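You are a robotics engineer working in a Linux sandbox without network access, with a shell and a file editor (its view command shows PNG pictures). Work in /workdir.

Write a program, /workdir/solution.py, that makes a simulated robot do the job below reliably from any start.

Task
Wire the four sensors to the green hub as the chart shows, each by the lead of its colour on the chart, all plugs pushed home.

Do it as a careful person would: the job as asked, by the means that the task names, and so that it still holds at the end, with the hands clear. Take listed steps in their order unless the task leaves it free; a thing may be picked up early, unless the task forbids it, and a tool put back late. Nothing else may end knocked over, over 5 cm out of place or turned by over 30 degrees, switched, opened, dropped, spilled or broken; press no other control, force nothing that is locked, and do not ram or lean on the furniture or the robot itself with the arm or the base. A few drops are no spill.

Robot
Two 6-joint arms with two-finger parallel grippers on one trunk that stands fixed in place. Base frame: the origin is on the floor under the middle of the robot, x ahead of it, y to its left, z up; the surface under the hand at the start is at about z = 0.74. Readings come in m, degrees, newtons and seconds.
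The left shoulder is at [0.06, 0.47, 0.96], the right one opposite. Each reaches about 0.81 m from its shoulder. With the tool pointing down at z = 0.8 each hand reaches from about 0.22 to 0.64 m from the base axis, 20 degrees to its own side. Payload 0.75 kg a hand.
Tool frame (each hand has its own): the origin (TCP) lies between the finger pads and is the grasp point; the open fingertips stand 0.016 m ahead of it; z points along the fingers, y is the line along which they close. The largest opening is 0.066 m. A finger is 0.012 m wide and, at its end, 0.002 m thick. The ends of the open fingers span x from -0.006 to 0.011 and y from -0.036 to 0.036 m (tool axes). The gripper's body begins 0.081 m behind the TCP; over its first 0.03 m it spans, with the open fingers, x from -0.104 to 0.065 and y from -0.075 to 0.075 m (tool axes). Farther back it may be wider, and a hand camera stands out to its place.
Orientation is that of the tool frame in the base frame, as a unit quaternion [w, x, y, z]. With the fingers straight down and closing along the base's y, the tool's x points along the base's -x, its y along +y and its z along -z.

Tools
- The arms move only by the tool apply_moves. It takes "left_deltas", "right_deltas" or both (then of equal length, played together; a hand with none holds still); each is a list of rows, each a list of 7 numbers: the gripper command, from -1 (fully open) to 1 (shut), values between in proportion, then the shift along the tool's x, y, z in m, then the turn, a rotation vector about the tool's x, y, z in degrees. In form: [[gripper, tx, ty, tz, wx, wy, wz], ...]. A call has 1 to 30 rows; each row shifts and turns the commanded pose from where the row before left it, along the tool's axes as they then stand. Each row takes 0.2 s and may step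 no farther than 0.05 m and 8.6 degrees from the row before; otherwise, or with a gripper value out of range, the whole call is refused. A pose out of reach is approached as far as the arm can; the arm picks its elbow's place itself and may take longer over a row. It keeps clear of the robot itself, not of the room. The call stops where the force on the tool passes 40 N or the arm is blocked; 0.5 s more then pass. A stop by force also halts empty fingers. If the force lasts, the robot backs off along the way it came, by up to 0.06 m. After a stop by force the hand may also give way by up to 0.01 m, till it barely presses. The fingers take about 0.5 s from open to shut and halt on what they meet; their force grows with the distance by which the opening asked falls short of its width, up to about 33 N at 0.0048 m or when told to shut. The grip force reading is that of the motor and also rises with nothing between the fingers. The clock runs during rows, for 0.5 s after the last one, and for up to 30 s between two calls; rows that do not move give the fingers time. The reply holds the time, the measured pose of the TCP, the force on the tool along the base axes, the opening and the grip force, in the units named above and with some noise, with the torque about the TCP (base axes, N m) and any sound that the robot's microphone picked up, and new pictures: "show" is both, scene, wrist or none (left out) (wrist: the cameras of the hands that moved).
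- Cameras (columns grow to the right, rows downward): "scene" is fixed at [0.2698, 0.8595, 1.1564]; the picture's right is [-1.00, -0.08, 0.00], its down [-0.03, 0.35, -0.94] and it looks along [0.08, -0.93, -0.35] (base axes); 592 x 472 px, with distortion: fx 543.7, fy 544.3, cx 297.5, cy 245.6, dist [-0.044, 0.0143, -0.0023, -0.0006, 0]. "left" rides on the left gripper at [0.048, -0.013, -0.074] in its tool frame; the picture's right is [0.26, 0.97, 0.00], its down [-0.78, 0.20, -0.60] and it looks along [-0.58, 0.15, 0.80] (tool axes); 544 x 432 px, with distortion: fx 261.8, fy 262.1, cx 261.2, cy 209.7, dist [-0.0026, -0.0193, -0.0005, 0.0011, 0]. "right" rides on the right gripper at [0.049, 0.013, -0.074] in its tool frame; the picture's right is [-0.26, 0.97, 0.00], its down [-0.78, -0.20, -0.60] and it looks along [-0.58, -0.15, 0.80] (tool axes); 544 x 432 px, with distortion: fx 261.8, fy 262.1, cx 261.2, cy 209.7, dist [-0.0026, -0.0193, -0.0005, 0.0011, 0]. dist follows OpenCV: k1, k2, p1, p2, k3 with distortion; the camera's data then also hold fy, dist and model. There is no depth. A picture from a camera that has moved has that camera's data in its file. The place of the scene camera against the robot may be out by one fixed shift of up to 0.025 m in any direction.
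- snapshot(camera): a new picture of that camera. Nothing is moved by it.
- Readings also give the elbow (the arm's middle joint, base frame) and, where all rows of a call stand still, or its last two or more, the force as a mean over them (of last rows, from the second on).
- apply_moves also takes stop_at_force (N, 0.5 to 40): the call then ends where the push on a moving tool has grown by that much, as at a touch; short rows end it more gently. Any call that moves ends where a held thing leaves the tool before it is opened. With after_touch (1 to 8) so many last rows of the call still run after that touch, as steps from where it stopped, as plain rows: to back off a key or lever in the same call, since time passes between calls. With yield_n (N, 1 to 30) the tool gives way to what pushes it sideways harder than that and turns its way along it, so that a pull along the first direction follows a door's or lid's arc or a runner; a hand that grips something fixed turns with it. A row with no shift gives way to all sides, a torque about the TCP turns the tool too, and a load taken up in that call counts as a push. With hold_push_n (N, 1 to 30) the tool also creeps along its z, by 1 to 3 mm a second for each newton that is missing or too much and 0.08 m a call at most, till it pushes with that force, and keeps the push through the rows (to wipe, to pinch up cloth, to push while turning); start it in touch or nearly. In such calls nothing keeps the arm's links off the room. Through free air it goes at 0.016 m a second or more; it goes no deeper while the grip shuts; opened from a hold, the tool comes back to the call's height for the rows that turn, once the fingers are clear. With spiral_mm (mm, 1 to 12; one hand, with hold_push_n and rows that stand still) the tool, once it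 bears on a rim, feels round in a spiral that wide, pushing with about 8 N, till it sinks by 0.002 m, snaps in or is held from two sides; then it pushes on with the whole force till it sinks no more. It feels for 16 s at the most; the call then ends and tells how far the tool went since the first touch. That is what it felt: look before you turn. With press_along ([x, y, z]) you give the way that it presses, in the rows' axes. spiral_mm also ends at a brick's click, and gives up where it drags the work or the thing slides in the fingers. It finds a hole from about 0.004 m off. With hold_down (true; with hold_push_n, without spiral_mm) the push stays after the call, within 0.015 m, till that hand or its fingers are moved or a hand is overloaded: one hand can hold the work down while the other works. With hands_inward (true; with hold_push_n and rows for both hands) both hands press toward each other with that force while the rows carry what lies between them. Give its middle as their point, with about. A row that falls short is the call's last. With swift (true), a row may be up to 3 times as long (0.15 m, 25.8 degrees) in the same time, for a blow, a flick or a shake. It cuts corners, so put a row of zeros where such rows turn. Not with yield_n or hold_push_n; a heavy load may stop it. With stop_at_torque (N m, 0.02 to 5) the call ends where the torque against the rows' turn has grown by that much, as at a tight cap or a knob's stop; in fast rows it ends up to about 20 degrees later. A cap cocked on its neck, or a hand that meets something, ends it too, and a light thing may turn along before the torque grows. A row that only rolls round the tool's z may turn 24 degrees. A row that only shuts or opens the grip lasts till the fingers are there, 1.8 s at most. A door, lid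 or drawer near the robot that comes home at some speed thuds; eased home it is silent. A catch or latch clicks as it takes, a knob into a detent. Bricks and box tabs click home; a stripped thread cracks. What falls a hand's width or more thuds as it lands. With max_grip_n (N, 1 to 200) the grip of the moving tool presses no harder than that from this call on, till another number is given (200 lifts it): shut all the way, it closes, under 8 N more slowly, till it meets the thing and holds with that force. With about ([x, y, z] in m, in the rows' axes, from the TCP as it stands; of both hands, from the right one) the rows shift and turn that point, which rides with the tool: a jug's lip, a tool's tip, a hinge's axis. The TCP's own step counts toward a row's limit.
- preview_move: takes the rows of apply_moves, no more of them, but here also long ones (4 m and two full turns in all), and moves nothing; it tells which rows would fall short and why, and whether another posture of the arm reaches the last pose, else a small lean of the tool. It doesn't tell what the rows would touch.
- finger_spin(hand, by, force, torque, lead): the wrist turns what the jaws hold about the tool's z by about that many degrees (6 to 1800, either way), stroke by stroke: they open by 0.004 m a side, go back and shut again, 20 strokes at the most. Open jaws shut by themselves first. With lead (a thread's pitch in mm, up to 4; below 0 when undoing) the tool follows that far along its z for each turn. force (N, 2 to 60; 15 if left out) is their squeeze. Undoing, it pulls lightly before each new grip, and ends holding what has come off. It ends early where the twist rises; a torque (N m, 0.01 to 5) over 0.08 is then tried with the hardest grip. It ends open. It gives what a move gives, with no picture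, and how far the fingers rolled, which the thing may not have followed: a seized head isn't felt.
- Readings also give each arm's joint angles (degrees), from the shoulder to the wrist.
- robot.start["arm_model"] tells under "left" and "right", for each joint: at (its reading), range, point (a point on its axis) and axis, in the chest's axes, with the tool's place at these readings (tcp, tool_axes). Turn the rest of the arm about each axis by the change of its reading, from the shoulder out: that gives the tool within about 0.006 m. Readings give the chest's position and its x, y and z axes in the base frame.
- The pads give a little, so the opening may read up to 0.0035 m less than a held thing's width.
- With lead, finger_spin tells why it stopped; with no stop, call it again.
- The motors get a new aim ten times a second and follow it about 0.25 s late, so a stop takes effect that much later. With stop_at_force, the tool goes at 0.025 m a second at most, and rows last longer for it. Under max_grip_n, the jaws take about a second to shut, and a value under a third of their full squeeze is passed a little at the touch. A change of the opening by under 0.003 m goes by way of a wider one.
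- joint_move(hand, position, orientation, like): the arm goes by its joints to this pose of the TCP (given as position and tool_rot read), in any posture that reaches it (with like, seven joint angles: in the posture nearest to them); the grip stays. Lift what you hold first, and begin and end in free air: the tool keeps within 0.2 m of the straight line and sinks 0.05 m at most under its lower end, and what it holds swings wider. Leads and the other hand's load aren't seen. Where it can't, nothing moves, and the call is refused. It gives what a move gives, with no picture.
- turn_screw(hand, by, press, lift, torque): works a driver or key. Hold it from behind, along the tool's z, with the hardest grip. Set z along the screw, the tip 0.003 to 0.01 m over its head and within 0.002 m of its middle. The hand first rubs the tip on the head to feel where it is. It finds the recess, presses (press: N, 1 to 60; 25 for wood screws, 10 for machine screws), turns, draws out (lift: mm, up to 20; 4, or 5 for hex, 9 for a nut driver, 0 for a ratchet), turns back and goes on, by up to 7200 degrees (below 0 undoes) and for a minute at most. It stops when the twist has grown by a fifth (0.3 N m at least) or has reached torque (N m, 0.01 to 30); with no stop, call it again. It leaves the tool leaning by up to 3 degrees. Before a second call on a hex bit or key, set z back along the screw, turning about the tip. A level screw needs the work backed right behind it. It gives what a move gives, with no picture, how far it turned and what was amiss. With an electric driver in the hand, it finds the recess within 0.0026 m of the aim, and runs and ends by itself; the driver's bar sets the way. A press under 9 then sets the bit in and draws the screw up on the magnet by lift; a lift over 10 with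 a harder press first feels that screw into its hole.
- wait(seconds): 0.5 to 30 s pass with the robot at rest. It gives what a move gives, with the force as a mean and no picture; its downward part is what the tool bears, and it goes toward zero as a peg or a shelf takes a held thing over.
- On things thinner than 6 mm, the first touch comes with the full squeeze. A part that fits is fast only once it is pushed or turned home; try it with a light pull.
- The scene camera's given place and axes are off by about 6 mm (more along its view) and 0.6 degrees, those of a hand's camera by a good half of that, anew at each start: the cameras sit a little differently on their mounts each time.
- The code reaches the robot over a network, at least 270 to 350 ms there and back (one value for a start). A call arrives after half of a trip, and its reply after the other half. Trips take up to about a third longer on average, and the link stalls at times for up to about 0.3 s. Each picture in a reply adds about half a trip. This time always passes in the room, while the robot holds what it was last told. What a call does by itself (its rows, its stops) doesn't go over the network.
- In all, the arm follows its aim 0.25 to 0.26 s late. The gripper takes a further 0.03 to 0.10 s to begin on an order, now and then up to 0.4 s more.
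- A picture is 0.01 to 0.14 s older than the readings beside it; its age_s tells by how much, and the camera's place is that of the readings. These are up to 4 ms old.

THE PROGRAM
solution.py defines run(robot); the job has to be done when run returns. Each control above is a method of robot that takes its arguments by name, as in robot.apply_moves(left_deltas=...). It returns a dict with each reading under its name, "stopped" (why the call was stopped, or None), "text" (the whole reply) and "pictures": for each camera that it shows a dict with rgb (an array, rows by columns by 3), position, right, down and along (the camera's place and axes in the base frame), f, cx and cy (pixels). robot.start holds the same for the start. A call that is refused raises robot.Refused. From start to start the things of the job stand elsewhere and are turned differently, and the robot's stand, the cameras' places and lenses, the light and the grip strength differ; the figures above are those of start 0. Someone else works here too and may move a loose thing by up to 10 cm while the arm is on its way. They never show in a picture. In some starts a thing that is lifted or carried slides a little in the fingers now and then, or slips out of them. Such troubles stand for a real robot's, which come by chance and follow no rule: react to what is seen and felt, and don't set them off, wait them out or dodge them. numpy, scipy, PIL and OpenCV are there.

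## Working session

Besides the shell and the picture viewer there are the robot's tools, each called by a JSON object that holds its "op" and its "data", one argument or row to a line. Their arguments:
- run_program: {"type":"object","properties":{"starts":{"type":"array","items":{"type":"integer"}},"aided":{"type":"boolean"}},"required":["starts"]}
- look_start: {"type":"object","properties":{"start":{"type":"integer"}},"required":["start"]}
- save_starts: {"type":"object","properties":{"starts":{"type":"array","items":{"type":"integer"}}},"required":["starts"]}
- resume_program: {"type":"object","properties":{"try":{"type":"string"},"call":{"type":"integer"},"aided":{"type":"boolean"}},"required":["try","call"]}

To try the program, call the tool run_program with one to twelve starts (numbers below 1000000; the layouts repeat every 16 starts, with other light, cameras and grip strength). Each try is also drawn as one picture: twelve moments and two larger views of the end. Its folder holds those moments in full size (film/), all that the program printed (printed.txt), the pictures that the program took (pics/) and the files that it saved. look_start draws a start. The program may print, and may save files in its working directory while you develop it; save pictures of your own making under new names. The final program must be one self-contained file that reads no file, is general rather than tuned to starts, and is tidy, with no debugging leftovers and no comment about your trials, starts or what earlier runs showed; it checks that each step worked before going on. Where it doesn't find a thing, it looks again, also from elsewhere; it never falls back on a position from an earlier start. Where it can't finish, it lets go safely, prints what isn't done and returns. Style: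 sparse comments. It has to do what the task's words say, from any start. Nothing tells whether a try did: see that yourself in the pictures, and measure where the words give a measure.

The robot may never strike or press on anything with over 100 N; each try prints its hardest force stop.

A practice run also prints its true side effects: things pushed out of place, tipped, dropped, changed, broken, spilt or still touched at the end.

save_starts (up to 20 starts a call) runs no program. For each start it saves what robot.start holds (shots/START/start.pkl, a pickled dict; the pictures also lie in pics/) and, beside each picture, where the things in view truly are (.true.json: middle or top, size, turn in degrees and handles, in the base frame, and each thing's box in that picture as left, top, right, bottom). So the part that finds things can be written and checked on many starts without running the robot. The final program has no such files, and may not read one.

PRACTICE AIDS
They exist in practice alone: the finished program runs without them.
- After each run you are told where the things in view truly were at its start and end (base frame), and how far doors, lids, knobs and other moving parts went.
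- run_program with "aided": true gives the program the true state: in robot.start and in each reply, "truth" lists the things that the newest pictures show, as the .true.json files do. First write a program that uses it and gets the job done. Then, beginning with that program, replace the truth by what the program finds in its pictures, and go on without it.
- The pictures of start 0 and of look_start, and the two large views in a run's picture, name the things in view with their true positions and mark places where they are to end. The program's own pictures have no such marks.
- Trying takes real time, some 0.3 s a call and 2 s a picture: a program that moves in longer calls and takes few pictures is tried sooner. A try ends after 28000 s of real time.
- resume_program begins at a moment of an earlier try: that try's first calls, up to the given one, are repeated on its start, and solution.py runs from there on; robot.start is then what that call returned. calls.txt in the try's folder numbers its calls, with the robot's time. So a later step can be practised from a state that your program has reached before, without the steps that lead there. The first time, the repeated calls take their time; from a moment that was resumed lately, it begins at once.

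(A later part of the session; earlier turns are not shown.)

```bash
cd /workdir && cat src/22_fingers.py src/25_plug.py
```

```text
# ---------------------------------------------------------------- the fingers
# Tool frame points of a finger: x, distance outward from its pad, z.

FINGER_TIP = np.array([(0.0133, 0.0093, -0.005), (0.0093, -0.0002, 0.016), (-0.0009, -0.0003, 0.016),
                       (-0.0163, 0.0036, -0.03)])
FINGER_PARTS = (np.vstack([FINGER_TIP, [(0.018, 0.003, -0.024), (0.018, 0.018, -0.024)]]),
                np.array([(x, y, z) for x, z in ((-0.017, -0.03), (0.018, -0.028), (0.021, -0.045), (-0.022, -0.068),
                                                 (0.012, -0.068)) for y in (0.004, 0.042)]))


def finger_points(P, side, width):
    return np.asarray(P) * [1, side, 1] + [0, side * width / 2, 0]


def fit_mount(view, mount, width):
    """The camera's true place on the gripper, from the outline of the open fingertips; or None."""
    P, along = [], []
    for side in (-1, 1):
        corners = finger_points(FINGER_TIP, side, width)
        for a, b, count in zip(corners, corners[1:], (12, 6, 16)):
            P += [a + (b - a) * t for t in np.linspace(0.15, 0.85, count)]
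            along += [side * unit(b - a)] * count
    P = np.array(P)
    n = unit(view.project(P + 1e-4 * np.array(along), mount) - view.project(P, mount)) @ [[0, 1], [-1, 0]]
    level = np.log(view.hi + 10)
    shifts = np.stack(np.meshgrid(*[np.arange(-0.009, 0.0091, 0.001)] * 3), -1).reshape(-1, 1, 3)
    uv = view.project(P - shifts @ mount[:3, :3].T, mount)
    score = np.clip(sample(level, uv + 2.5 * n, 0) - sample(level, uv - 2.5 * n, 0), 0, 0.7).sum(1)
    x = np.r_[shifts[score.argmax(), 0], 0, 0, 0]
    for span in (4, 3, 2):
        at, ts = view.project(P, mount @ step(x)), np.arange(-span, span + 0.01, 0.25)
        line = at[:, None] + n[:, None] * ts[:, None]
        rise = sample(view.hi, line + n[:, None]) - sample(view.hi, line - n[:, None])
        w = np.maximum(rise - 0.7 * rise.max(1, keepdims=True), 0) + 1e-9
        e, ok = at + n * (w @ ts / w.sum(1))[:, None], rise.max(1) > 15
        x, _ = robust_fit(lambda x: ((view.project(P, mount @ step(x)) - e) * n).sum(1) * ok,
                          x, np.r_[[0.003] * 3, [0.005] * 3], span / 4)
    ok &= np.abs(((view.project(P, mount @ step(x)) - e) * n).sum(1)) < 1
    return mount @ step(x) if ok.mean() > 0.6 else None


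def finger_free(view, mount, width):
    """1 where the fingers don't cover the picture."""
    clear = np.ones((view.h, view.w), np.float32)
    for side in (-1, 1):
        for part in FINGER_PARTS:
            cover(clear, view.project(finger_points(part, side, width), mount))
    return clear

# ---------------------------------------------------------------- plugs
# Plug frame: origin in the middle of the coloured body, x toward the pin. Profiles are (x, radius).

LEADS = ('yellow', 'pink', 'teal', 'black')
RADIUS, TIP, SHOULDER, CABLE = 0.0075, 0.0343, 0.0243, 0.0022
BODY = ((0.0131, 0.0072), (0.0121, RADIUS), (-0.0114, RADIUS), (-0.0133, 0.0062))
RELIEF = ((-0.0133, 0.005), (-0.0227, 0.0031))
COLLAR = ((SHOULDER, 0.0062), (SHOULDER - 0.001, 0.0072), (0.0133, 0.0072))
PIN = ((TIP, 0.0026), (TIP - 0.0012, 0.0037), (SHOULDER, 0.0037))


def plug_frame(p, axis):
    x = unit(np.asarray(axis, float))
    y = unit(np.cross(EZ, x))
    return frame(np.column_stack([x, y, np.cross(x, y)]), p)


def outline(view, T, profile, spacing=2.5):
    """Points round a part's outline: plug frame places, outward picture normals, and the polygon."""
    a = np.linspace(0, 2 * np.pi, 40, endpoint=False)
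    P = np.vstack([np.c_[np.full(len(a), x), r * np.cos(a), r * np.sin(a)] for x, r in profile])
    uv = view.project(apply(T, P)).astype(np.float32)
    k = cv2.convexHull(uv, returnPoints=False)[:, 0]
    k = np.r_[k, k[0]]
    sides = np.diff(uv[k], axis=0)
    run = np.r_[0, np.cumsum(np.linalg.norm(sides, axis=1) + 1e-6)]
    s = np.arange(0, run[-1], max(spacing, run[-1] / 90))
    i = np.searchsorted(run, s, side='right') - 1
    t = ((s - run[i]) / (run[i + 1] - run[i]))[:, None]
    n = unit(sides[i] @ [[0, -1], [1, 0]])
    n *= np.sign(((uv[k[i]] - uv.mean(0)) * n).sum(1))[:, None]
    return P[k[i]] * (1 - t) + P[k[i + 1]] * t, n, uv[k]


def within(polygon, uv, margin=0.0):
    return np.array([cv2.pointPolygonTest(polygon, (float(u), float(v)), True) > -margin for u, v in uv], bool)


def fit_plug(view, colour, T0, spread, held=False, spans=(5, 3, 2, 2)):
    """Refines a plug's frame from its coloured outline. Gives it and the share of the outline that fits."""
    if colour == 'black':
        tint, fine = -0.8 * np.log(view.hi + 15), -view.hi
    else:
        fine = (view.hi - view.lo) * ramp(np.abs(wrap(view.hue - HUES[colour][0])), 40, 20)
        tint = np.sqrt(fine + 10) / 10
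    T, x = T0, np.zeros(7)
    for span in spans:
        (Pb, nb, body), (Pr, nr, relief) = outline(view, T, BODY), outline(view, T, RELIEF)
        kb = ~within(relief, view.project(apply(T, Pb)), 1) & ~(held & (np.abs(Pb[:, 0]) < 0.009))
        kr = ~within(body, view.project(apply(T, Pr)), 1) & (Pr[:, 0] > -0.022)
        P, n = np.vstack([Pb[kb], Pr[kr]]), np.vstack([nb[kb], nr[kr]])
        at = view.project(apply(T, P))
        ts = np.arange(-span, span + 0.01, 0.25)
        line = at[:, None] + n[:, None] * ts[:, None]
        g, drop = (sample(image, line - n[:, None]) - sample(image, line + n[:, None]) for image in (tint, fine))
        g *= ramp(sample(view.mask(colour), line - 2.5 * n[:, None]), 0, 0.4)
        if not held:
            g *= sample(view.clear, line, 0)
        k = np.argmax(g * (1 - 0.3 * (ts / span) ** 2), axis=1)
        drop *= np.abs(ts - ts[k, None]) < 1.6
        w = np.maximum(drop - 0.75 * drop.max(1, keepdims=True), 0) + 1e-9
        ok, e = g[np.arange(len(k)), k] > 0.1, at + n * (w @ ts / w.sum(1))[:, None]
        if ok.sum() < 8:
            return T0, 0.0
        # x[6]: light and blur make an outline seem to swell or shrink all round
        x, _ = robust_fit(lambda x: ((view.project(apply(T0 @ step(x[:6]), P[ok])) - e[ok]) * n[ok]).sum(1) + x[6],
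                          x, np.r_[spread, 0.3], span / 3)
        T = T0 @ step(x[:6])
    miss = np.abs(((view.project(apply(T, P)) - e) * n).sum(1) + x[6])
    return T, float(np.mean(ok & (miss < 1.3)))


def plug_seeds(view, paint, allowed):
    """Table places where a patch of paint is about as thick as a plug."""
    patches, peaks = (paint * view.clear > 0.5).astype(np.uint8), []
    for gleam in (3, 15):
        whole = cv2.morphologyEx(patches, cv2.MORPH_CLOSE, cv2.getStructuringElement(cv2.MORPH_ELLIPSE, (gleam, gleam)))
        thick = cv2.distanceTransform(whole, cv2.DIST_L2, 5)
        rows, cols = np.nonzero((thick >= max(2.5, gleam / 2)) & (thick >= cv2.dilate(thick, np.ones((5, 5)))))
        peaks += list(np.c_[cols, rows, thick[rows, cols]])
    if not peaks:
        return []
    spots = view.on_level(np.array(peaks)[:, :2], RADIUS)
    size = np.array(peaks)[:, 2] * apply(inv(view.T), spots)[:, 2] / view.K[0, 0]
    keep = (size > 0.0036) & (size < 0.017) & allowed(spots)
    seeds = []
    for p in spots[keep][np.argsort(np.abs(size[keep] - RADIUS))]:
        if all(np.linalg.norm(p - s) > 0.007 for s in seeds):
            seeds.append(p)
    return seeds[:40]


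# Probes round a plug: x, y, weight, and which way the body's near or far end hides them.
PROBES = np.array([(x, y, 1.0 if y else 0.5, 0) for x in (-0.01, -0.004, 0.004, 0.01) for y in (-0.0055, 0, 0.0055)]
                  + [(x, 0, 1.2, -1) for x in (-0.016, -0.02, -0.026)]
                  + [(0.018, y, -1.5, 1) for y in (-0.004, 0, 0.004)] + [(0.025, 0, -1.5, 1)]
                  + [(x, y, -0.6, 0) for x in (-0.008, 0, 0.008) for y in (-0.0105, 0.0105)]
                  + [(-0.021, y, -0.8, -1) for y in (-0.007, 0.007)])


def find_plugs(view, colour, allowed):
    """Plugs of a colour that lie on the table where allowed(points) holds: a list of (score, frame)."""
    paint = view.mask('dark' if colour == 'black' else colour)
    smooth = cv2.GaussianBlur(paint * view.clear, (0, 0), 0.8)
    yaws = np.radians(np.arange(0, 360, 10))
    axis = np.c_[np.cos(yaws), np.sin(yaws), 0 * yaws][:, None]
    along, across = (g.reshape(-1, 1) for g in np.meshgrid(np.arange(-9, 10, 3) / 1000, np.arange(-4.5, 5, 1.5) / 1000))
    shifts = along * axis + across * np.cross(EZ, axis)
    x, y, weight, end = PROBES.T
    found = []
    for seed in plug_seeds(view, paint, allowed):
        sight = unit(seed - view.T[:3, 3])
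        lean = np.minimum(np.abs(axis @ sight), 0.9)
        probes = (x + end * RADIUS * lean / np.sqrt(1 - lean ** 2))[..., None] * axis + y[:, None] * unit(np.cross(axis, sight))
        uv = view.project(seed + shifts[:, :, None] + probes[:, None])
        scores = sample(smooth, uv, 0) @ weight / weight[weight > 0].sum()
        i, k = np.unravel_index(scores.argmax(), scores.shape)
        if scores[i, k] < 0.4:
            continue
        T, share = fit_plug(view, colour, plug_frame(seed + shifts[i, k], axis[i, 0]), (0.004, 0.004, 0.001, 1e-4, 0.03, 0.2))
        metal = apply(T, [(x, y, z) for x in (0.017, 0.021) for y, z in ((-0.004, 0.005), (0, 0.006), (0.004, 0.005))])
        if share > 0.35 and sample(view.clear * (1 - smooth), view.project(metal), 0).mean() > 0.4:
            found.append((scores[i, k] + share, T))
    plugs = []
    for score, T in sorted(found, key=lambda f: -f[0]):
        if all(np.linalg.norm(T[:3, 3] - U[:3, 3]) > 0.0125 for _, U in plugs):
            plugs.append((score, T))
    return plugs


def hide_plug(view, T):
    """Takes a plug's silhouette out of the picture's clear part."""
    if apply(inv(view.T), T[:3, 3])[2] > 0.05:
        cover(view.clear, outline(view, T, ((TIP + 0.001, 0.005), (SHOULDER, 0.009), (-0.014, 0.009), (-0.025, 0.005)))[2])


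def lead_mask(view, colour):
    """Like view.mask, but blind to shadows."""
    return view.mask(colour) * (ramp(view.hi / np.clip(view.light, 100, 150), 0.42, 0.34) if colour == 'black' else 1)


def overlaid(view, colour, T):
    """The share of a plug's body that the cables of other leads hide."""
    uv = view.project(apply(T, [(x, y, 0.003) for x in np.linspace(-0.006, 0.011, 12) for y in np.linspace(-0.005, 0.005, 7)]))
    others = [lead_mask(view, c) * (view.clear * (view.sat < 0.3) if c == 'black' else 1) for c in LEADS if c != colour]
    return sample(np.max(others, 0), uv).mean()
```

```bash
cd /workdir && cat src/27_chart.py src/30_arm.py src/35_hand.py
```

```text
# ---------------------------------------------------------------- the chart
# Each row shows a tag in the sensor's colour, a line in the lead's colour and the port's digit on a green square.

DIGITS = {1: [[(8, 6), (12, 4), (12, 20)], [(7, 20), (17, 20)]],
          2: [[(7, 6), (11, 4), (15, 5), (17, 8), (15, 12), (7, 20), (17, 20)]],
          3: [[(7, 5), (12, 4), (16, 6), (16, 9), (11, 12), (16, 14), (17, 17), (13, 20), (7, 19)]],
          4: [[(15, 20), (15, 4), (13, 4), (6, 15), (18, 15)]]}


def digit_likeness(ink):
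    """How like each of the digits a patch of ink is."""
    def pattern(image):
        rows, cols = np.nonzero(image > 0.5)
        box = cv2.resize(image[rows.min():rows.max() + 1, cols.min():cols.max() + 1], (14, 20), interpolation=cv2.INTER_AREA)
        box = cv2.GaussianBlur(box, (0, 0), 0.8)
        return unit((box - box.mean()).ravel())

    drawn = (cv2.polylines(np.zeros((100, 100), np.float32), [4 * np.array(s) for s in strokes], False, 1, 14)
             for strokes in DIGITS.values())
    return np.array([pattern(image) @ pattern(ink) for image in drawn])


class Chart:
    """Gathers from any number of pictures which sensor and which port each lead's line joins."""

    # The leaning plane behind the rail, in mm cells, upright as a reader sees it.
    UP, ACROSS = np.mgrid[0.33:0:-0.001, 0.48:-0.48:-0.001]
    PLANE = np.dstack([0.15 + 0.5 * UP, ACROSS, 0.866 * UP])

    def __init__(self):
        self.sensors, self.ports = np.zeros((4, 4)), np.zeros((4, 4))

    def note(self, view):
        uv = view.project(self.PLANE).astype(np.float32)

        def flat(image):
            return cv2.remap(image, uv, None, cv2.INTER_LINEAR)

        clear = view.clear.copy()
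        for box in RAIL_BOXES:
            cover(clear, view.project(np.stack(np.meshgrid(*np.reshape(box, (3, 2))), -1).reshape(-1, 3)))
        clear = flat(clear) > 0.99
        if clear.mean() < 0.1:
            return
        white = flat(view.lo) / np.percentile(flat(view.lo)[clear], 97)
        paper = ramp(white, 0.65, 0.8) * clear
        inks = {colour: flat(view.mask(colour)) * clear for colour in HUES}
        neutral = ramp(flat(view.sat), 0.3, 0.2) * (white < 0.8) * clear
        for i, lead in enumerate(LEADS):
            line = self.find_line(neutral * ramp(white, 0.7, 0.5) if lead == 'black' else inks[lead], paper)
            if line is None:
                continue
            left, right, way = line
            tag = left + np.stack(np.meshgrid(np.arange(-45, -5), np.arange(-12, 13)), -1) @ [way, (0, 1)]
            dark = ramp(np.percentile(sample(white, tag), 20), 0.5, 0.4)
            tags = {'black': neutral * dark, 'grey': neutral * (1 - dark), **inks}
            shares = np.array([sample(tags[colour], tag).mean() for colour in SENSORS])
            if sample(clear * 1.0, tag).mean() > 0.95 and shares.max() > 0.4:
                self.sensors[i] += shares
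            digit = self.cut_digit(inks['green'], white, clear, right + 20 * way)
            if digit is not None and (likeness := digit_likeness(digit)).max() > 0.5:
                self.ports[i] += likeness

    @staticmethod
    def find_line(ink, paper):
        """The two ends and the direction of a thin, nearly level line of this ink on paper; or None."""
        thin = (ink * np.roll(paper, 7, 0) * np.roll(paper, -7, 0)).astype(np.float32)
        found = []
        for slope in np.linspace(-0.24, 0.24, 17):
            kernel = cv2.line(np.zeros((31, 121), np.float32), (0, 15 - round(60 * slope)), (120, 15 + round(60 * slope)), 1, 2)
            _, score, _, at = cv2.minMaxLoc(cv2.filter2D(thin, -1, kernel / kernel.sum()))
            found.append((score, at, slope))
        score, at, slope = max(found)
        if score < 0.4:
            return None
        way, ends = np.array([1, slope]), []
        for side in (-1, 1):
            p, across = np.array(at, float), np.outer(np.arange(-3, 4), (0, 1))
            while (w := sample(ink, p + 2 * side * way + across)).max() > 0.3 and sample(paper, p[None] + (0, 8))[0] > 0.3:
                p += 2 * side * way + 0.3 * w @ across / w.sum()
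            ends.append(p)
        return *ends, unit(ends[1] - ends[0])

    @staticmethod
    def cut_digit(green, white, clear, near):
        """The white ink on the green square at this place, if all of it shows."""
        squares = cv2.morphologyEx((green > 0.5).astype(np.uint8), cv2.MORPH_CLOSE, np.ones((1, 37)))
        for hull in map(cv2.convexHull, cv2.findContours(squares, cv2.RETR_EXTERNAL, cv2.CHAIN_APPROX_SIMPLE)[0]):
            if 600 < cv2.contourArea(hull) < 4000 and within(hull, [near])[0]:
                square = cv2.fillConvexPoly(np.zeros(green.shape, np.uint8), hull, 1)
                ink = (ramp(white, 0.45, 0.8) * cv2.erode(square, np.ones((5, 5)))).astype(np.float32)
                if (ink > 0.5).sum() > 80 and clear[cv2.dilate((ink > 0.5).astype(np.uint8), np.ones((9, 9))) > 0].all():
                    return ink
        return None

    def wiring(self):
        """The lead for each socket, by the socket's y; None while any row is in doubt."""
        wanted = {}
        for votes, sockets in ((self.sensors, SENSORS), (self.ports, PORTS)):
            (second, _), (first, order) = sorted((votes[range(4), p].sum(), p) for p in permutations(range(4)))[-2:]
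            if first - second < 0.35:
                return None
            wanted.update({list(sockets.values())[k]: lead for k, lead in zip(order, LEADS)})
        return wanted

# ---------------------------------------------------------------- the arms

DOWN = np.diag([-1.0, 1, -1])
OPEN = 0.066
TRAVEL_Z, TRAVEL_X = 0.08, -0.075


def pose(p, yaw=0.0, pitch=0.0, roll=0.0):
    """Tool frame: fingers down, camera behind; pitch tips the fingers ahead, roll leans the wrist to the left."""
    return frame(turn(EZ, yaw) @ turn(EX, -roll) @ turn(EY, -pitch) @ DOWN, p)


class Arm:
    """Kinematics and commands of one arm, in the base frame as its motors read it."""

    def __init__(self, robot, side):
        self.robot, self.side, self.sign = robot, side, 1 if side == 'left' else -1
        start = robot.start
        model = start['arm_model'][side]
        self.used = [i for i, a in enumerate(model['axis']) if np.linalg.norm(a) > 0.5]
        chest = frame(np.array(start['chest axes']).T, start['chest position'])
        self.at = np.array(model['at'])[self.used]
        self.low, self.high = np.array(model['range'])[self.used].T
        self.axes = unit(np.array(model['axis'])[self.used] @ chest[:3, :3].T)
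        self.points = apply(chest, np.array(model['point'])[self.used])
        self.home = chest @ frame(Rot.from_matrix(np.array(model['tool_axes']).T).as_matrix(), model['tcp'])
        self.cross = np.array([np.cross(np.eye(3), a) for a in self.axes])
        self.heard = ''
        self.read(start)
        self.cmd = self.q.copy()
        self.opening = self.width
        self.mount = inv(self.chain(self.q)[0]) @ View(start['pictures'][side]).T

    def chain(self, q):
        """Tool frame, joint axes and points on them at joint angles q."""
        a = np.radians(q - self.at)[:, None, None]
        turns = np.eye(3) + np.sin(a) * self.cross + (1 - np.cos(a)) * self.cross @ self.cross
        R, t, axes, points = np.eye(3), np.zeros(3), np.empty((6, 3)), np.empty((6, 3))
        for i, (o, M) in enumerate(zip(self.points, turns)):
            axes[i], points[i] = R @ self.axes[i], R @ o + t
            t, R = t + R @ (o - M @ o), R @ M
        return frame(R, t) @ self.home, axes, points

    def solve(self, goal, q, model=None):
        """Joint angles near q that put the tool at goal, or None."""
        q = np.array(q, float)
        for _ in range(30):
            T, axes, points = (model or self.chain)(q)
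            e = np.r_[goal[:3, 3] - T[:3, 3], 0.2 * rotvec(goal[:3, :3] @ T[:3, :3].T)]
            if np.abs(e).max() < 2e-5:
                return q
            J = np.vstack([np.cross(axes, T[:3, 3] - points).T, 0.2 * axes.T])
            d = np.degrees(np.linalg.solve(J.T @ J + 1e-6 * np.eye(6), J.T @ e))
            q = np.clip(q + d * min(1, 25 / np.abs(d).max()), self.low, self.high)
        return None

    def read(self, reply):
        s = self.side
        w, x, y, z = reply[s + '_tool_rot']
        T = frame(Rot.from_quat([x, y, z, w]).as_matrix(), reply[s + '_position'])
        coarse = np.array(reply[s + '_joint angles'])[self.used]
        fine = self.solve(T, coarse)
        self.q = coarse if fine is None or np.abs(fine - coarse).max() > 1 else fine
        self.force = np.array(reply[s + '_wrist_force'])
        self.width = reply[s + '_grip_width']
        self.reply = reply
        self.heard += str(reply.get('heard', ''))

    def drive(self, path=(), hold=1, ease=True, **options):
        """Sends the commanded joints through the given angles. False if the robot stopped short."""
        qs = [self.cmd]
        for q in path:
            qs += list(np.linspace(qs[-1], q, int(np.abs(q - qs[-1]).max() / 4) + 2)[1:])
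        Ts = [self.chain(q)[0] for q in qs]
        gaps = np.reshape([gap(A, B) for A, B in zip(Ts, Ts[1:])], (-1, 2, 3))
        run = np.r_[0, np.cumsum((np.linalg.norm(gaps, axis=2) / [0.04, 0.12]).max(1) + 1e-6)]
        # Slowing to the end keeps the joints from coasting past their usual lag.
        marks, stride = [run[-1]], 0.025 if ease else 0.2
        while marks[0] > 1.3 * stride:
            marks.insert(0, marks[0] - min(stride, max(0.3, 0.55 * marks[0])))
            stride = min(2.2 * stride, 0.9) if ease else stride
        grip, rows, T0 = float(np.clip(1 - 2 * self.opening / OPEN, -1, 1)), [], Ts[0]
        for mark in marks if path else ():
            T = self.chain(np.array([np.interp(mark, run, column) for column in np.transpose(qs)]))[0]
            d, T0 = gap(T0, T), T
            rows.append([grip, *map(float, d[:3]), *map(float, np.degrees(d[3:]))])
        rows += [[grip, 0, 0, 0, 0, 0, 0]] * hold
        for i in range(0, len(rows), 30):
            last = options if i + 30 >= len(rows) else {}
            self.read(self.robot.apply_moves(**{self.side + '_deltas': rows[i:i + 30]}, **last))
            if self.reply['stopped'] or 'out of reach' in self.reply['text']:
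                self.cmd = self.q.copy()
                return False
        self.cmd = qs[-1]
        return True


class Trouble(Exception):
    """A step that did not work."""


class Hand(Arm):
    """An arm that knows where its tool truly is on the bench, from what its camera has seen of the rail."""

    # Unknowns: joint zeros, camera mount (shift, turn), base on the bench (x, y, z, yaw).
    SPREAD = np.r_[0.01, 0.006, 0.008, 0.04, 0.04, 0.05, [0.0007] * 3, [0.004] * 3, 0.02, 0.02, 0.004, 0.04]
    SCATTER = np.r_[[0.001] * 3, [0.005] * 3]
    # A joint trails its command by BIAS + SLACK (degrees) while it turns up, by BIAS - SLACK while it turns down.
    BIAS = np.array([0, -0.6, 0.05, -0.2, -0.2, 0])
    SLACK = np.array([0.15, 1.2, 0.45, 0.35, 0.25, 0.4])
    STIFFNESS = np.array([150, 300, 380, 50, 100, 30])

    def __init__(self, robot, side, bench):
        super().__init__(robot, side)
        self.base0 = inv(bench)
        self.lens, self.gauged = self.mount, False
        self.sights, self.held = [], None
        self.bias, self.way = self.BIAS.copy(), np.zeros(6)
        self.adopt(np.zeros(len(self.SPREAD)))
        self.gauge(View(robot.start['pictures'][side]))

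    def gauge(self, view):
        lens = fit_mount(view, self.mount, self.width)
        if lens is not None:
            self.lens, self.gauged = lens, True
            self.adopt(self.errors)

    def adopt(self, x):
        self.errors = x
        self.zeros = np.degrees(x[:6])
        self.eye = self.lens @ step(x[6:12])
        self.base = step(np.r_[x[12:15], 0, 0, x[15]]) @ self.base0
        self.local = np.eye(4)

    def true_chain(self, q):
        T, axes, points = self.chain(q + self.zeros)
        B = self.local @ self.base
        return B @ T, axes @ B[:3, :3].T, apply(B, points)

    def tool(self):
        return self.true_chain(self.q)[0]

    def learn(self, q, T, info):
        weight = np.linalg.inv(np.linalg.inv(info + np.eye(6)) + np.diag(self.SCATTER ** 2))
        self.sights = self.sights[:12] + self.sights[12:][-15:] + [(q, inv(T), np.linalg.cholesky(weight).T)]

        def misfit(x):
            self.adopt(x)
            D = np.array([Ti @ self.base @ self.chain(q + self.zeros)[0] @ self.eye for q, Ti, _ in self.sights])
            d = np.c_[D[:, :3, 3], rotvec(D[:, :3, :3])]
            return np.r_[np.concatenate([s[2] @ e for s, e in zip(self.sights, d)]), x / self.SPREAD]

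        self.adopt(least_squares(misfit, self.errors, x_scale=self.SPREAD, loss='soft_l1', f_scale=2, max_nfev=6).x)

    def see(self, learn=True):
        """The newest picture of this hand, placed on the bench by the rail where it shows."""
        if self.side not in (self.reply.get('pictures') or {}):
            self.drive(show='wrist')
        view = View(self.reply['pictures'][self.side])
        if not self.gauged and self.width > 0.06:
            self.gauge(view)
        q = self.solve(view.T @ inv(self.mount), self.q)
        if q is not None and np.abs(q - self.q).max() < 1:
            self.q = q
        view.T = self.tool() @ self.eye
        free = finger_free(view, self.lens, self.width)
        view.clear = free.copy()
        if self.held is not None:
            hide_plug(view, self.tool() @ self.held)
        rough = len(self.sights) < 2
        fit = fit_rail(view, view.T, 36 if rough else 12, rough)
        view.anchored = fit is not None and len(fit[2]) >= (100 if rough else 28)
        if view.anchored and len(fit[2]) < 60:
            view.anchored = np.abs(view.project(EDGE_P[fit[2]], fit[0]) - view.project(EDGE_P[fit[2]])).mean() < 4
        if view.anchored:
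            T, info, view.edges = fit
            self.local = np.eye(4)
            if learn:
                self.learn(self.q, T, info)
            guess = self.tool() @ self.eye
            view.T = guess @ step(np.linalg.solve(info + np.diag(1 / self.SCATTER ** 2), info @ gap(guess, T)))
            self.local = view.T @ inv(guess)
        view.clear = free
        return view

    def joints(self, T, q=None):
        """Joint angles for the tool pose T, sought from q or from the usual posture; None if out of reach."""
        if q is None:
            waist = -self.sign * heading(T[:3, 3] - apply(self.base, self.points[0]))
            q = np.array([waist, 30, 90, 0, 45, waist + self.sign * self.angles(T)[0]])
        q = self.solve(T, np.clip(q, self.low, self.high), self.true_chain)
        return None if q is None or self.room(q) < 0 else q

    def angles(self, T):
        """Yaw, pitch and roll of a tool pose, with the yaw in the range through which the wrist turns."""
        yaw, roll, pitch = Rot.from_matrix(T[:3, :3] @ DOWN).as_euler('ZXY', degrees=True)
        return np.array([wrap(yaw + 45 * self.sign) - 45 * self.sign, -pitch, -roll])

    def room(self, q):
        """Degrees left before a joint's end or a stretched elbow or wrist."""
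        return min((q - self.low).min() - 3, (self.high - q).min() - 3, q[2] - 20, q[4] - 5)

    def route(self, poses):
        """Joint angles along the way through the poses: a straight one where the arm can follow it."""
        q, path = self.q, []
        for A, B in zip((self.tool(), *poses), poses):
            shift, swing = B[:3, 3] - A[:3, 3], self.angles(B) - self.angles(A)
            n = int(max(np.linalg.norm(shift) / 0.02, np.abs(swing).max() / 6)) + 1
            for t in np.arange(1, n + 1) / n:
                found = self.joints(pose(A[:3, 3] + t * shift, *(self.angles(A) + t * swing)), q)
                if found is not None:
                    path.append(q := found)
        if found is None:
            path.append(self.joints(poses[-1]))
        if path[-1] is None:
            raise Trouble(f'the {self.side} hand cannot reach {poses[-1][:3, 3].round(3)}')
        return path

    def go(self, *poses, free=True, **options):
        """Moves the tool through the poses, commanding each joint as far ahead as it trails."""
        q0, orders = self.q, []
        for q in self.route(poses):
            self.way = np.where(np.abs(q - q0) > 0.03, np.sign(q - q0), self.way)
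            orders += [p + self.bias + self.way * self.SLACK for p in ((q,) if orders else (q0, q))]
            q0 = q
        if not self.drive(orders, **options):
            raise Trouble(f'the {self.side} hand was stopped: {self.reply["stopped"]}')
        if free:
            gain = 1.0 if len(orders) > 5 else 0.6
            self.bias = np.clip(self.bias + gain * (q0 - self.q), self.BIAS - 1.2, self.BIAS + 1.2)

    def brace(self, T):
        """Takes up each joint's slack for a slow move toward T."""
        q = self.solve(T, self.q, self.true_chain)
        if q is not None:
            self.way = np.where(np.abs(q - self.q) > 0.2, np.sign(q - self.q), self.way)

    def press(self, T, force, point, **options):
        """Commands the pose T and, beyond it, as much as the soft joints need to exert force at point."""
        q = self.solve(T, self.q, self.true_chain)
        if q is None:
            raise Trouble(f'the {self.side} hand cannot reach {T[:3, 3].round(3)}')
        _, axes, points = self.true_chain(q)
        torque = np.cross(axes, point - points) @ force
        goal = q + self.bias + self.way * self.SLACK + np.degrees(torque / self.STIFFNESS)
        return self.drive([np.clip(goal, self.low + 0.5, self.high - 0.5)], ease=False, **options)

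    def ahead(self, x, y, z, yaw=0, pitch=0, roll=0):
        """A pose at x and z on the bench and at y from the robot's middle toward this hand's side."""
        return pose([x, apply(self.base, [0.42, self.sign * y, TABLE_Z])[1], z], self.sign * yaw, pitch, self.sign * roll)

    def travel(self, T, **options):
        """Goes to T over the plugs and in front of the rail."""
        ends = []
        for P in (self.tool(), T):
            up = shifted(P, z=max(TRAVEL_Z - P[2, 3], 0))
            ends.append([up, shifted(up, x=min(TRAVEL_X - P[0, 3], 0))])
        self.go(*ends[0], *ends[1][::-1], T, **options)

    def park(self):
        self.travel(self.base @ pose([0.3, self.sign * 0.37, 0.98]), hold=0, ease=False, free=False)

    def grasp(self, opening, hold=4, **options):
        self.opening = opening
        self.drive(hold=hold, **options)

    def spans(self, widths):
        return widths[0] < self.width < widths[1]

    def let_go(self, opening=0.03):
        self.grasp(opening)
        self.held = None
        self.go(self.tool() @ frame(p=[0, 0, -0.03]), free=False, hold=0, ease=False)
```

```bash
cd /workdir && cat src/38_grip.py src/39_bench.py src/40_plan.py
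```

```text
# ---------------------------------------------------------------- ways to hold a plug

HOME_X = 0.010
ROLLS = (0, 10, -10, 18, -18, 26, -26)
PITCHES = (18, 10, 26, 2)
# Finger sections (z, least x, most x, thickness) and corners of the gripper's body, in the tool frame.
FINGER = np.array([(-0.08, -0.022, 0.015, 0.042), (-0.036, -0.018, 0.021, 0.042), (-0.03, -0.0163, 0.018, 0.02),
                   (-0.005, -0.008, 0.0133, 0.0093), (0.016, -0.001, 0.0093, 0.002)])
FINGER_POINTS = np.array([(a + t * (b - a), s * y, z) for z in np.arange(0.016, -0.08, -0.0065)
                          for a, b, y in [[np.interp(z, FINGER[:, 0], FINGER[:, i]) for i in (1, 2, 3)]]
                          for t in (0, 0.5, 1) for s in (0, 0.5, 1)])
GRIPPER_BODY = np.array([(x, s * y, -0.081) for x, y in ((0.065, 0.04), (0.03, 0.075), (-0.03, 0.075), (-0.104, 0.03))
                         for s in (-1, 0, 1)])
ROBOT_BOX = (-1, 0.17, -1, 1, 0, 0.88)


def gripper(T, opening, tips=False):
    """Points on the gripper at T, or on its fingertips alone."""
    P = np.vstack([finger_points(FINGER_POINTS, s, opening) for s in (-1, 1)] + [GRIPPER_BODY])
    return apply(T, P[P[:, 2] > -0.005] if tips else P)


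def box_distance(P, boxes):
    boxes = np.array(boxes)
    d = np.maximum(boxes[:, ::2] - P[:, None], P[:, None] - boxes[:, 1::2])
    return (np.linalg.norm(np.maximum(d, 0), axis=2) + np.minimum(d.max(2), 0)).min()


def clearance(T, opening, seated):
    """Least distance from the gripper at T to the rail and to the plugs seated at the given y."""
    plugs = [box for y in seated for box in ((-0.048, 0, y - 0.008, y + 0.008, 0.034, 0.051),
                                             (-0.066, 0, y - 0.003, y + 0.003, 0.037, 0.046))]
    return box_distance(gripper(T, opening), RAIL_BOXES + plugs)


class Grip:
    """A way to take a plug or a cable off the table, with the lowest fingertip corner just above it."""

    def __init__(self, pitch, roll, along=0.0, opening=0.028, radius=RADIUS):
        self.pitch, self.roll, self.along, self.opening = pitch, roll, along, opening
        p, r = np.radians([pitch, roll])
        tips = 0.11 * radius + 0.0051 * abs(np.sin(p)) * np.cos(r) + radius * abs(np.sin(r))
        self.depth = (radius - tips) / (np.cos(p) * np.cos(r))
        self.held = frame(turn(EY, pitch) @ DOWN, [0.0042, 0, 0.016 - self.depth]) @ frame(p=[-along, 0, 0])

    def tool(self, thing):
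        return thing @ frame(turn(EX, -self.roll)) @ inv(self.held)


def socket_pose(y, x, roll=0.0):
    """Frame of a plug in line with the socket at y, with its tip at x."""
    return frame(turn(EX, -roll), [x - TIP, y, SOCKET_Z])


def shifted(T, x=0.0, y=0.0, z=0.0):
    return frame(p=[x, y, z]) @ T


def level(plug):
    return plug_frame([plug[0, 3], plug[1, 3], RADIUS], [plug[0, 0], plug[1, 0], 0])


# ---------------------------------------------------------------- what lies on the bench

class Plug:
    def __init__(self, colour, T, score, view):
        self.colour, self.T, self.view = colour, T, view
        self.fails = self.tugs = 0
        self.range = np.linalg.norm(T[:3, 3] - view.T[:3, 3])
        self.trust = score - self.range

    def distance(self, other):
        return np.linalg.norm(self.T[:2, 3] - other.T[:2, 3])


class Bench:
    """What the cameras have shown of the loose plugs and of the cables round them."""

    CELL, CORNER, SHAPE = 0.002, np.array([-0.40, -0.46]), (200, 460)

    def __init__(self):
        self.loose = {colour: [] for colour in LEADS}
        self.seated = {}
        rows, cols = np.indices(self.SHAPE)
        self.cells = np.dstack([self.CORNER[0] + rows * self.CELL, self.CORNER[1] + cols * self.CELL,
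                                np.full(self.SHAPE, 0.003)])
        self.maps = {name: np.zeros(self.SHAPE, np.float32) for name in (*LEADS, 'any')}

    def missing(self, colour):
        return 2 - list(self.seated.values()).count(colour)

    def note(self, view, colours=LEADS):
        """Takes in a picture: the plugs in it, and the absence of those that it should show."""
        for y in self.seated:
            hide_plug(view, socket_pose(y, HOME_X))

        def plain(P, reach):
            depth = apply(inv(view.T), P)[..., 2]
            return (depth > 0.04) & (depth < reach) & (sample(view.clear, view.project(P), 0) > 0)

        def allowed(P):
            return (P[:, 0] > -0.38) & (P[:, 0] < -0.008) & (np.abs(P[:, 1]) < 0.5) & plain(P, 0.4)

        for colour in colours:
            if not self.missing(colour):
                self.loose[colour] = []
                continue
            found = [Plug(colour, T, score, view) for score, T in find_plugs(view, colour, allowed) if score > 1.35]
            kept = []
            for old in self.loose[colour]:
                twin = min(found, key=old.distance, default=None)
                if twin and old.distance(twin) < 0.016:
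                    twin.fails, twin.tugs = old.fails, old.tugs
                    if old.trust > twin.trust and twin.range > 0.22:
                        twin.T, twin.trust = old.T, old.trust
                    continue
                old.trust -= 0.45 * plain(apply(old.T, np.outer([-0.03, 0, 0.03], EX)), 0.28).all()
                if old.trust > 0.7:
                    kept.append(old)
            self.loose[colour] = sorted(found + kept, key=lambda p: -p.trust)[:self.missing(colour) + 1]
        shown = plain(self.cells, 0.25)
        uv = view.project(self.cells[shown])
        for colour in LEADS:
            self.maps[colour][shown] = sample(view.mask(colour), uv)
        self.maps['any'][shown] = sample(np.max([lead_mask(view, colour) for colour in LEADS], 0), uv)

    def plugs(self):
        return [p for colour in LEADS for p in self.loose[colour][:self.missing(colour)]]

    def forget(self, plug, doubt=False):
        """Drops a plug from memory; with doubt, the other end of its lead may have moved too."""
        self.loose[plug.colour] = [p for p in self.loose[plug.colour] if p.distance(plug) > 0.01]
        for p in self.loose[plug.colour] if doubt else ():
            p.trust = min(p.trust, 1.1)

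    def clutter(self, P, colour='any'):
        """How much of the table at these points is covered by leads."""
        return float(sample(self.maps[colour], (P[:, 1::-1] - self.CORNER[::-1]) / self.CELL).mean())

    def crowding(self, P, but=None):
        """Least distance from these points to the surface of another loose plug."""
        gaps = [1.0]
        for other in self.plugs():
            if other is not but:
                Q = apply(inv(other.T), P)
                gaps.append(np.hypot(Q[:, 0] - np.clip(Q[:, 0], -0.012, 0.026), np.hypot(Q[:, 1], Q[:, 2])).min() - RADIUS)
        return min(gaps)

    def trace(self, plug):
        """Frames on the cable behind a plug, 12 mm apart, with x toward the plug."""
        T, frames = level(plug.T) @ frame(p=[-0.018, 0, CABLE - RADIUS]), []
        probes = [(x, y, 0) for x in (0, -0.004, -0.008, -0.012) for y in (-0.001, 0.001)]
        for i in range(30):
            steps = [(T @ frame(turn(EZ, bend)) @ frame(p=[-0.004, aside, 0]), abs(bend) / 200 + abs(aside) * 30)
                     for bend in range(-20, 21, 5) for aside in ((0, -0.001, 0.001) if i else np.arange(-5, 6) / 1000)]
            scores = [self.clutter(apply(S, probes), plug.colour) - cost for S, cost in steps]
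            if max(scores) < 0.3:
                break
            T = steps[np.argmax(scores)][0]
            if i % 3 == 2:
                frames.append(T)
        return frames


# ---------------------------------------------------------------- choosing the next move

@dataclass
class Move:
    """'connect' puts the plug into the socket at y; 'relay' and 'tug' bring it to where it can be taken for that."""
    kind: str
    plug: Plug
    y: float
    hand: Hand = None
    grip: Grip = None


class Planner:
    """Weighs grips, sockets and resting places; every choice comes as a tuple with its cost first."""

    NONE = (np.inf, None)

    def __init__(self, hands, bench):
        self.hands, self.bench = hands, bench
        self.misses, self.doubts = Counter(), Counter()
        self.dice = np.random.default_rng(0)

    def whim(self, plug):
        """A random cost that grows with the troubles a lead has given, so that other ways get tried."""
        return self.dice.random() * (plug.fails + 0.3 * self.doubts[plug.colour])

    def strain(self, hand, poses, opening, socket=None):
        """Cost of some poses of the gripper by how near they come to obstacles and to the arm's limits."""
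        seated = [y for y in self.bench.seated if y != socket]
        free = min(min(clearance(T, opening, seated), box_distance(gripper(inv(hand.base) @ T, opening), [ROBOT_BOX]))
                   for T in poses)
        if free < 0.002:
            return np.inf
        q, room, elbow = None, 90, 90
        for T in poses:
            q = hand.joints(T, q)
            if q is None:
                return np.inf
            room, elbow = min(room, hand.room(q)), min(elbow, q[2])
        return max(0.008 - free, 0) * 300 + max(6 - room, 0) / 3 + (socket is not None) * max(65 - elbow, 0) / 6

    def finger_room(self, thing, grip, plug=None):
        """Cost of a grip by what lies where the fingers have to go."""
        beside = apply(thing, [(grip.along + x, s * y, 0) for x in np.linspace(-0.008, 0.008, 5) for s in (-1, 1)
                               for y in np.linspace(thing[2, 3] + 0.004, grip.opening / 2 + 0.003, 3)])
        tips = gripper(grip.tool(thing), grip.opening, tips=True)
        return max(0.003 - self.bench.crowding(tips, plug), 0) * 800 + 12 * self.bench.clutter(beside)

    def best_grip(self, hand, plug, pitch, kind):
        best, lying = self.NONE, level(plug.T)
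        alongs = [a for a in (0, 0.004, -0.004, 0.008) if kind == 'relay' or a <= pitch / 2000]
        for roll in ROLLS:
            cost = abs(roll) / 10 + self.whim(plug)
            if Grip(pitch, roll).depth < (0.0023 if kind == 'relay' else 0.0035) or cost > best[0]:
                continue
            grips = [Grip(pitch, roll, along, opening) for along in alongs for opening in (0.028, 0.024, 0.02)]
            for extra, grip in cheapest((self.finger_room(lying, g, plug) + abs(g.along) * 100
                                         + (0.028 - g.opening) * (80 - 4 * abs(roll)), g) for g in grips)[:3]:
                if cost + extra < best[0]:
                    T = grip.tool(lying)
                    best = least(best, (cost + extra + self.strain(hand, [T, shifted(T, z=0.05)], grip.opening), grip))
        return best

    def best_roll(self, hand, y, held):
        """The roll of the hand round a plug that it pushes into the socket at y."""
        best = self.NONE
        for roll in ROLLS:
            if abs(roll) / 14 < best[0]:
                poses = [socket_pose(y, x, roll) @ inv(held) for x in (HOME_X + 0.002, -0.045)]
                best = least(best, (abs(roll) / 14 + self.strain(hand, poses, 0.024, y), roll))
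        return best

    def seats(self, y):
        """The hands and pitches with which a plug can be pushed into the socket at y."""
        ways = cheapest((self.best_roll(hand, y, Grip(pitch, 0).held)[0] + abs(pitch - 16) / 20
                         + self.misses[y, hand, pitch], hand, pitch) for hand in self.hands for pitch in PITCHES)
        return [(cost - ways[0][0], hand, pitch) for cost, hand, pitch in ways]

    def best_spot(self, hand, plug, held, y, seats):
        """Where to lay a plug down so that it can be taken from there to the socket at y."""
        anchors = [s for s, colour in self.bench.seated.items() if colour == plug.colour]
        area = [(a, b, 0) for a in np.linspace(-0.02, 0.035, 12) for b in np.linspace(-0.018, 0.018, 9)]
        spots = []
        for x in np.arange(-0.10, -0.22, -0.025):
            for side in np.arange(-0.15, 0.151, 0.025):
                p = hand.ahead(x, side, RADIUS)[:3, 3]
                if apply(inv(hand.base), p)[0] < 0.29 or any(np.hypot(x + 0.05, p[1] - s) > 0.3 for s in anchors):
                    continue
                for yaw in (0, 25, -25, 50, -50):
                    P = apply(T := frame(turn(EZ, yaw), p), area)
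                    spots.append((12 * self.bench.clutter(P) + 150 * max(0.015 - self.bench.crowding(P, plug), 0)
                                  + abs(yaw) / 80 + 3 * abs(p[1] - y) + 8 * abs(x + 0.14), T))
        best = self.NONE
        for cost, T in cheapest(spots):
            if cost < best[0] and (cost := cost + self.strain(hand, [T @ inv(held)], 0.03)) < best[0]:
                taking = [self.strain(taker, [Grip(pitch, 0).tool(T)], 0.028) + seat for seat, taker, pitch in seats]
                best = least(best, (cost + min(taking, default=0), T))
        return best

    def best_tug(self, plug, hands):
        """A hand, its pose on the cable behind a plug, and a pull that brings the plug into the open."""
        best, p = (np.inf, None, None, None), plug.T[:3, 3]
        inward = (hands[0].ahead(-0.14, 0, RADIUS)[:3, 3] - p) * [1, 0.3, 0]
        for k, place in enumerate(self.bench.trace(plug)):
            back = unit((place[:3, 3] - p) * [1, 1, 0])
            pull = 0.06 * unit(back + inward / max(0.08, np.linalg.norm(inward)) + 0.4 * plug.tugs * self.dice.normal(size=3) * [1, 1, 0])
            for pitch, flip in product((10, 24, -8), (0, 180)):
                grip, thing = Grip(pitch, 0, opening=0.024, radius=CABLE), place @ frame(turn(EZ, flip))
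                cost = 0.2 * k + abs(pitch - 10) / 25 + self.finger_room(thing, grip) + self.dice.random() * plug.tugs
                T = grip.tool(thing)
                for hand in hands if cost < best[0] else ():
                    strain = self.strain(hand, [T, shifted(T, z=0.05), shifted(T, *pull)], grip.opening)
                    best = least(best, (cost + strain, hand, T, pull))
        return best

    def next_move(self, wanted, active):
        sockets = {y: self.seats(y) for y in wanted if y not in self.bench.seated}
        moves = []
        for plug in self.bench.plugs():
            grip_for = cache(lambda hand, pitch, kind: self.best_grip(hand, plug, pitch, kind))
            for y, seats in sockets.items():
                if wanted[y] != plug.colour or not seats:
                    continue
                # Plugs near the rail go first and the hub last: its plugs and their arches bar the way to the table.
                order = (8 * (y in PORTS.values()) - 15 * max(plug.T[0, 3] + 0.12, 0)
                         + 3 * sum(p is not plug and p.T[0, 3] > -0.1 and abs(p.T[1, 3] - y) < 0.06 for p in self.bench.plugs()))
                ways = [('connect', *way) for way in seats] + list(product(['relay'], [3.5], self.hands, (10, 26, 2, -12)))
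                for kind, extra, hand, pitch in ways:
                    cost, grip = grip_for(hand, pitch, kind)
                    moves.append((order + cost + extra + 2.5 * plug.fails + 0.3 * (hand is not active),
                                  Move(kind, plug, y, hand, grip)))
                moves.append((order + 7 + 4 * plug.tugs, Move('tug', plug, y)))
        for _, move in cheapest(moves):
            if move.kind == 'tug':
                move.hand = self.best_tug(move.plug, self.hands)[1]
            elif move.kind == 'relay' and self.best_spot(move.hand, move.plug, move.grip.held, move.y, sockets[move.y])[1] is None:
                continue
            if move.hand and move.plug.tugs < 4:
                return move
        return None


def cheapest(choices):
    return sorted((c for c in choices if c[0] < np.inf), key=lambda c: c[0])


def least(*choices):
    return min(choices, key=lambda c: c[0])
```

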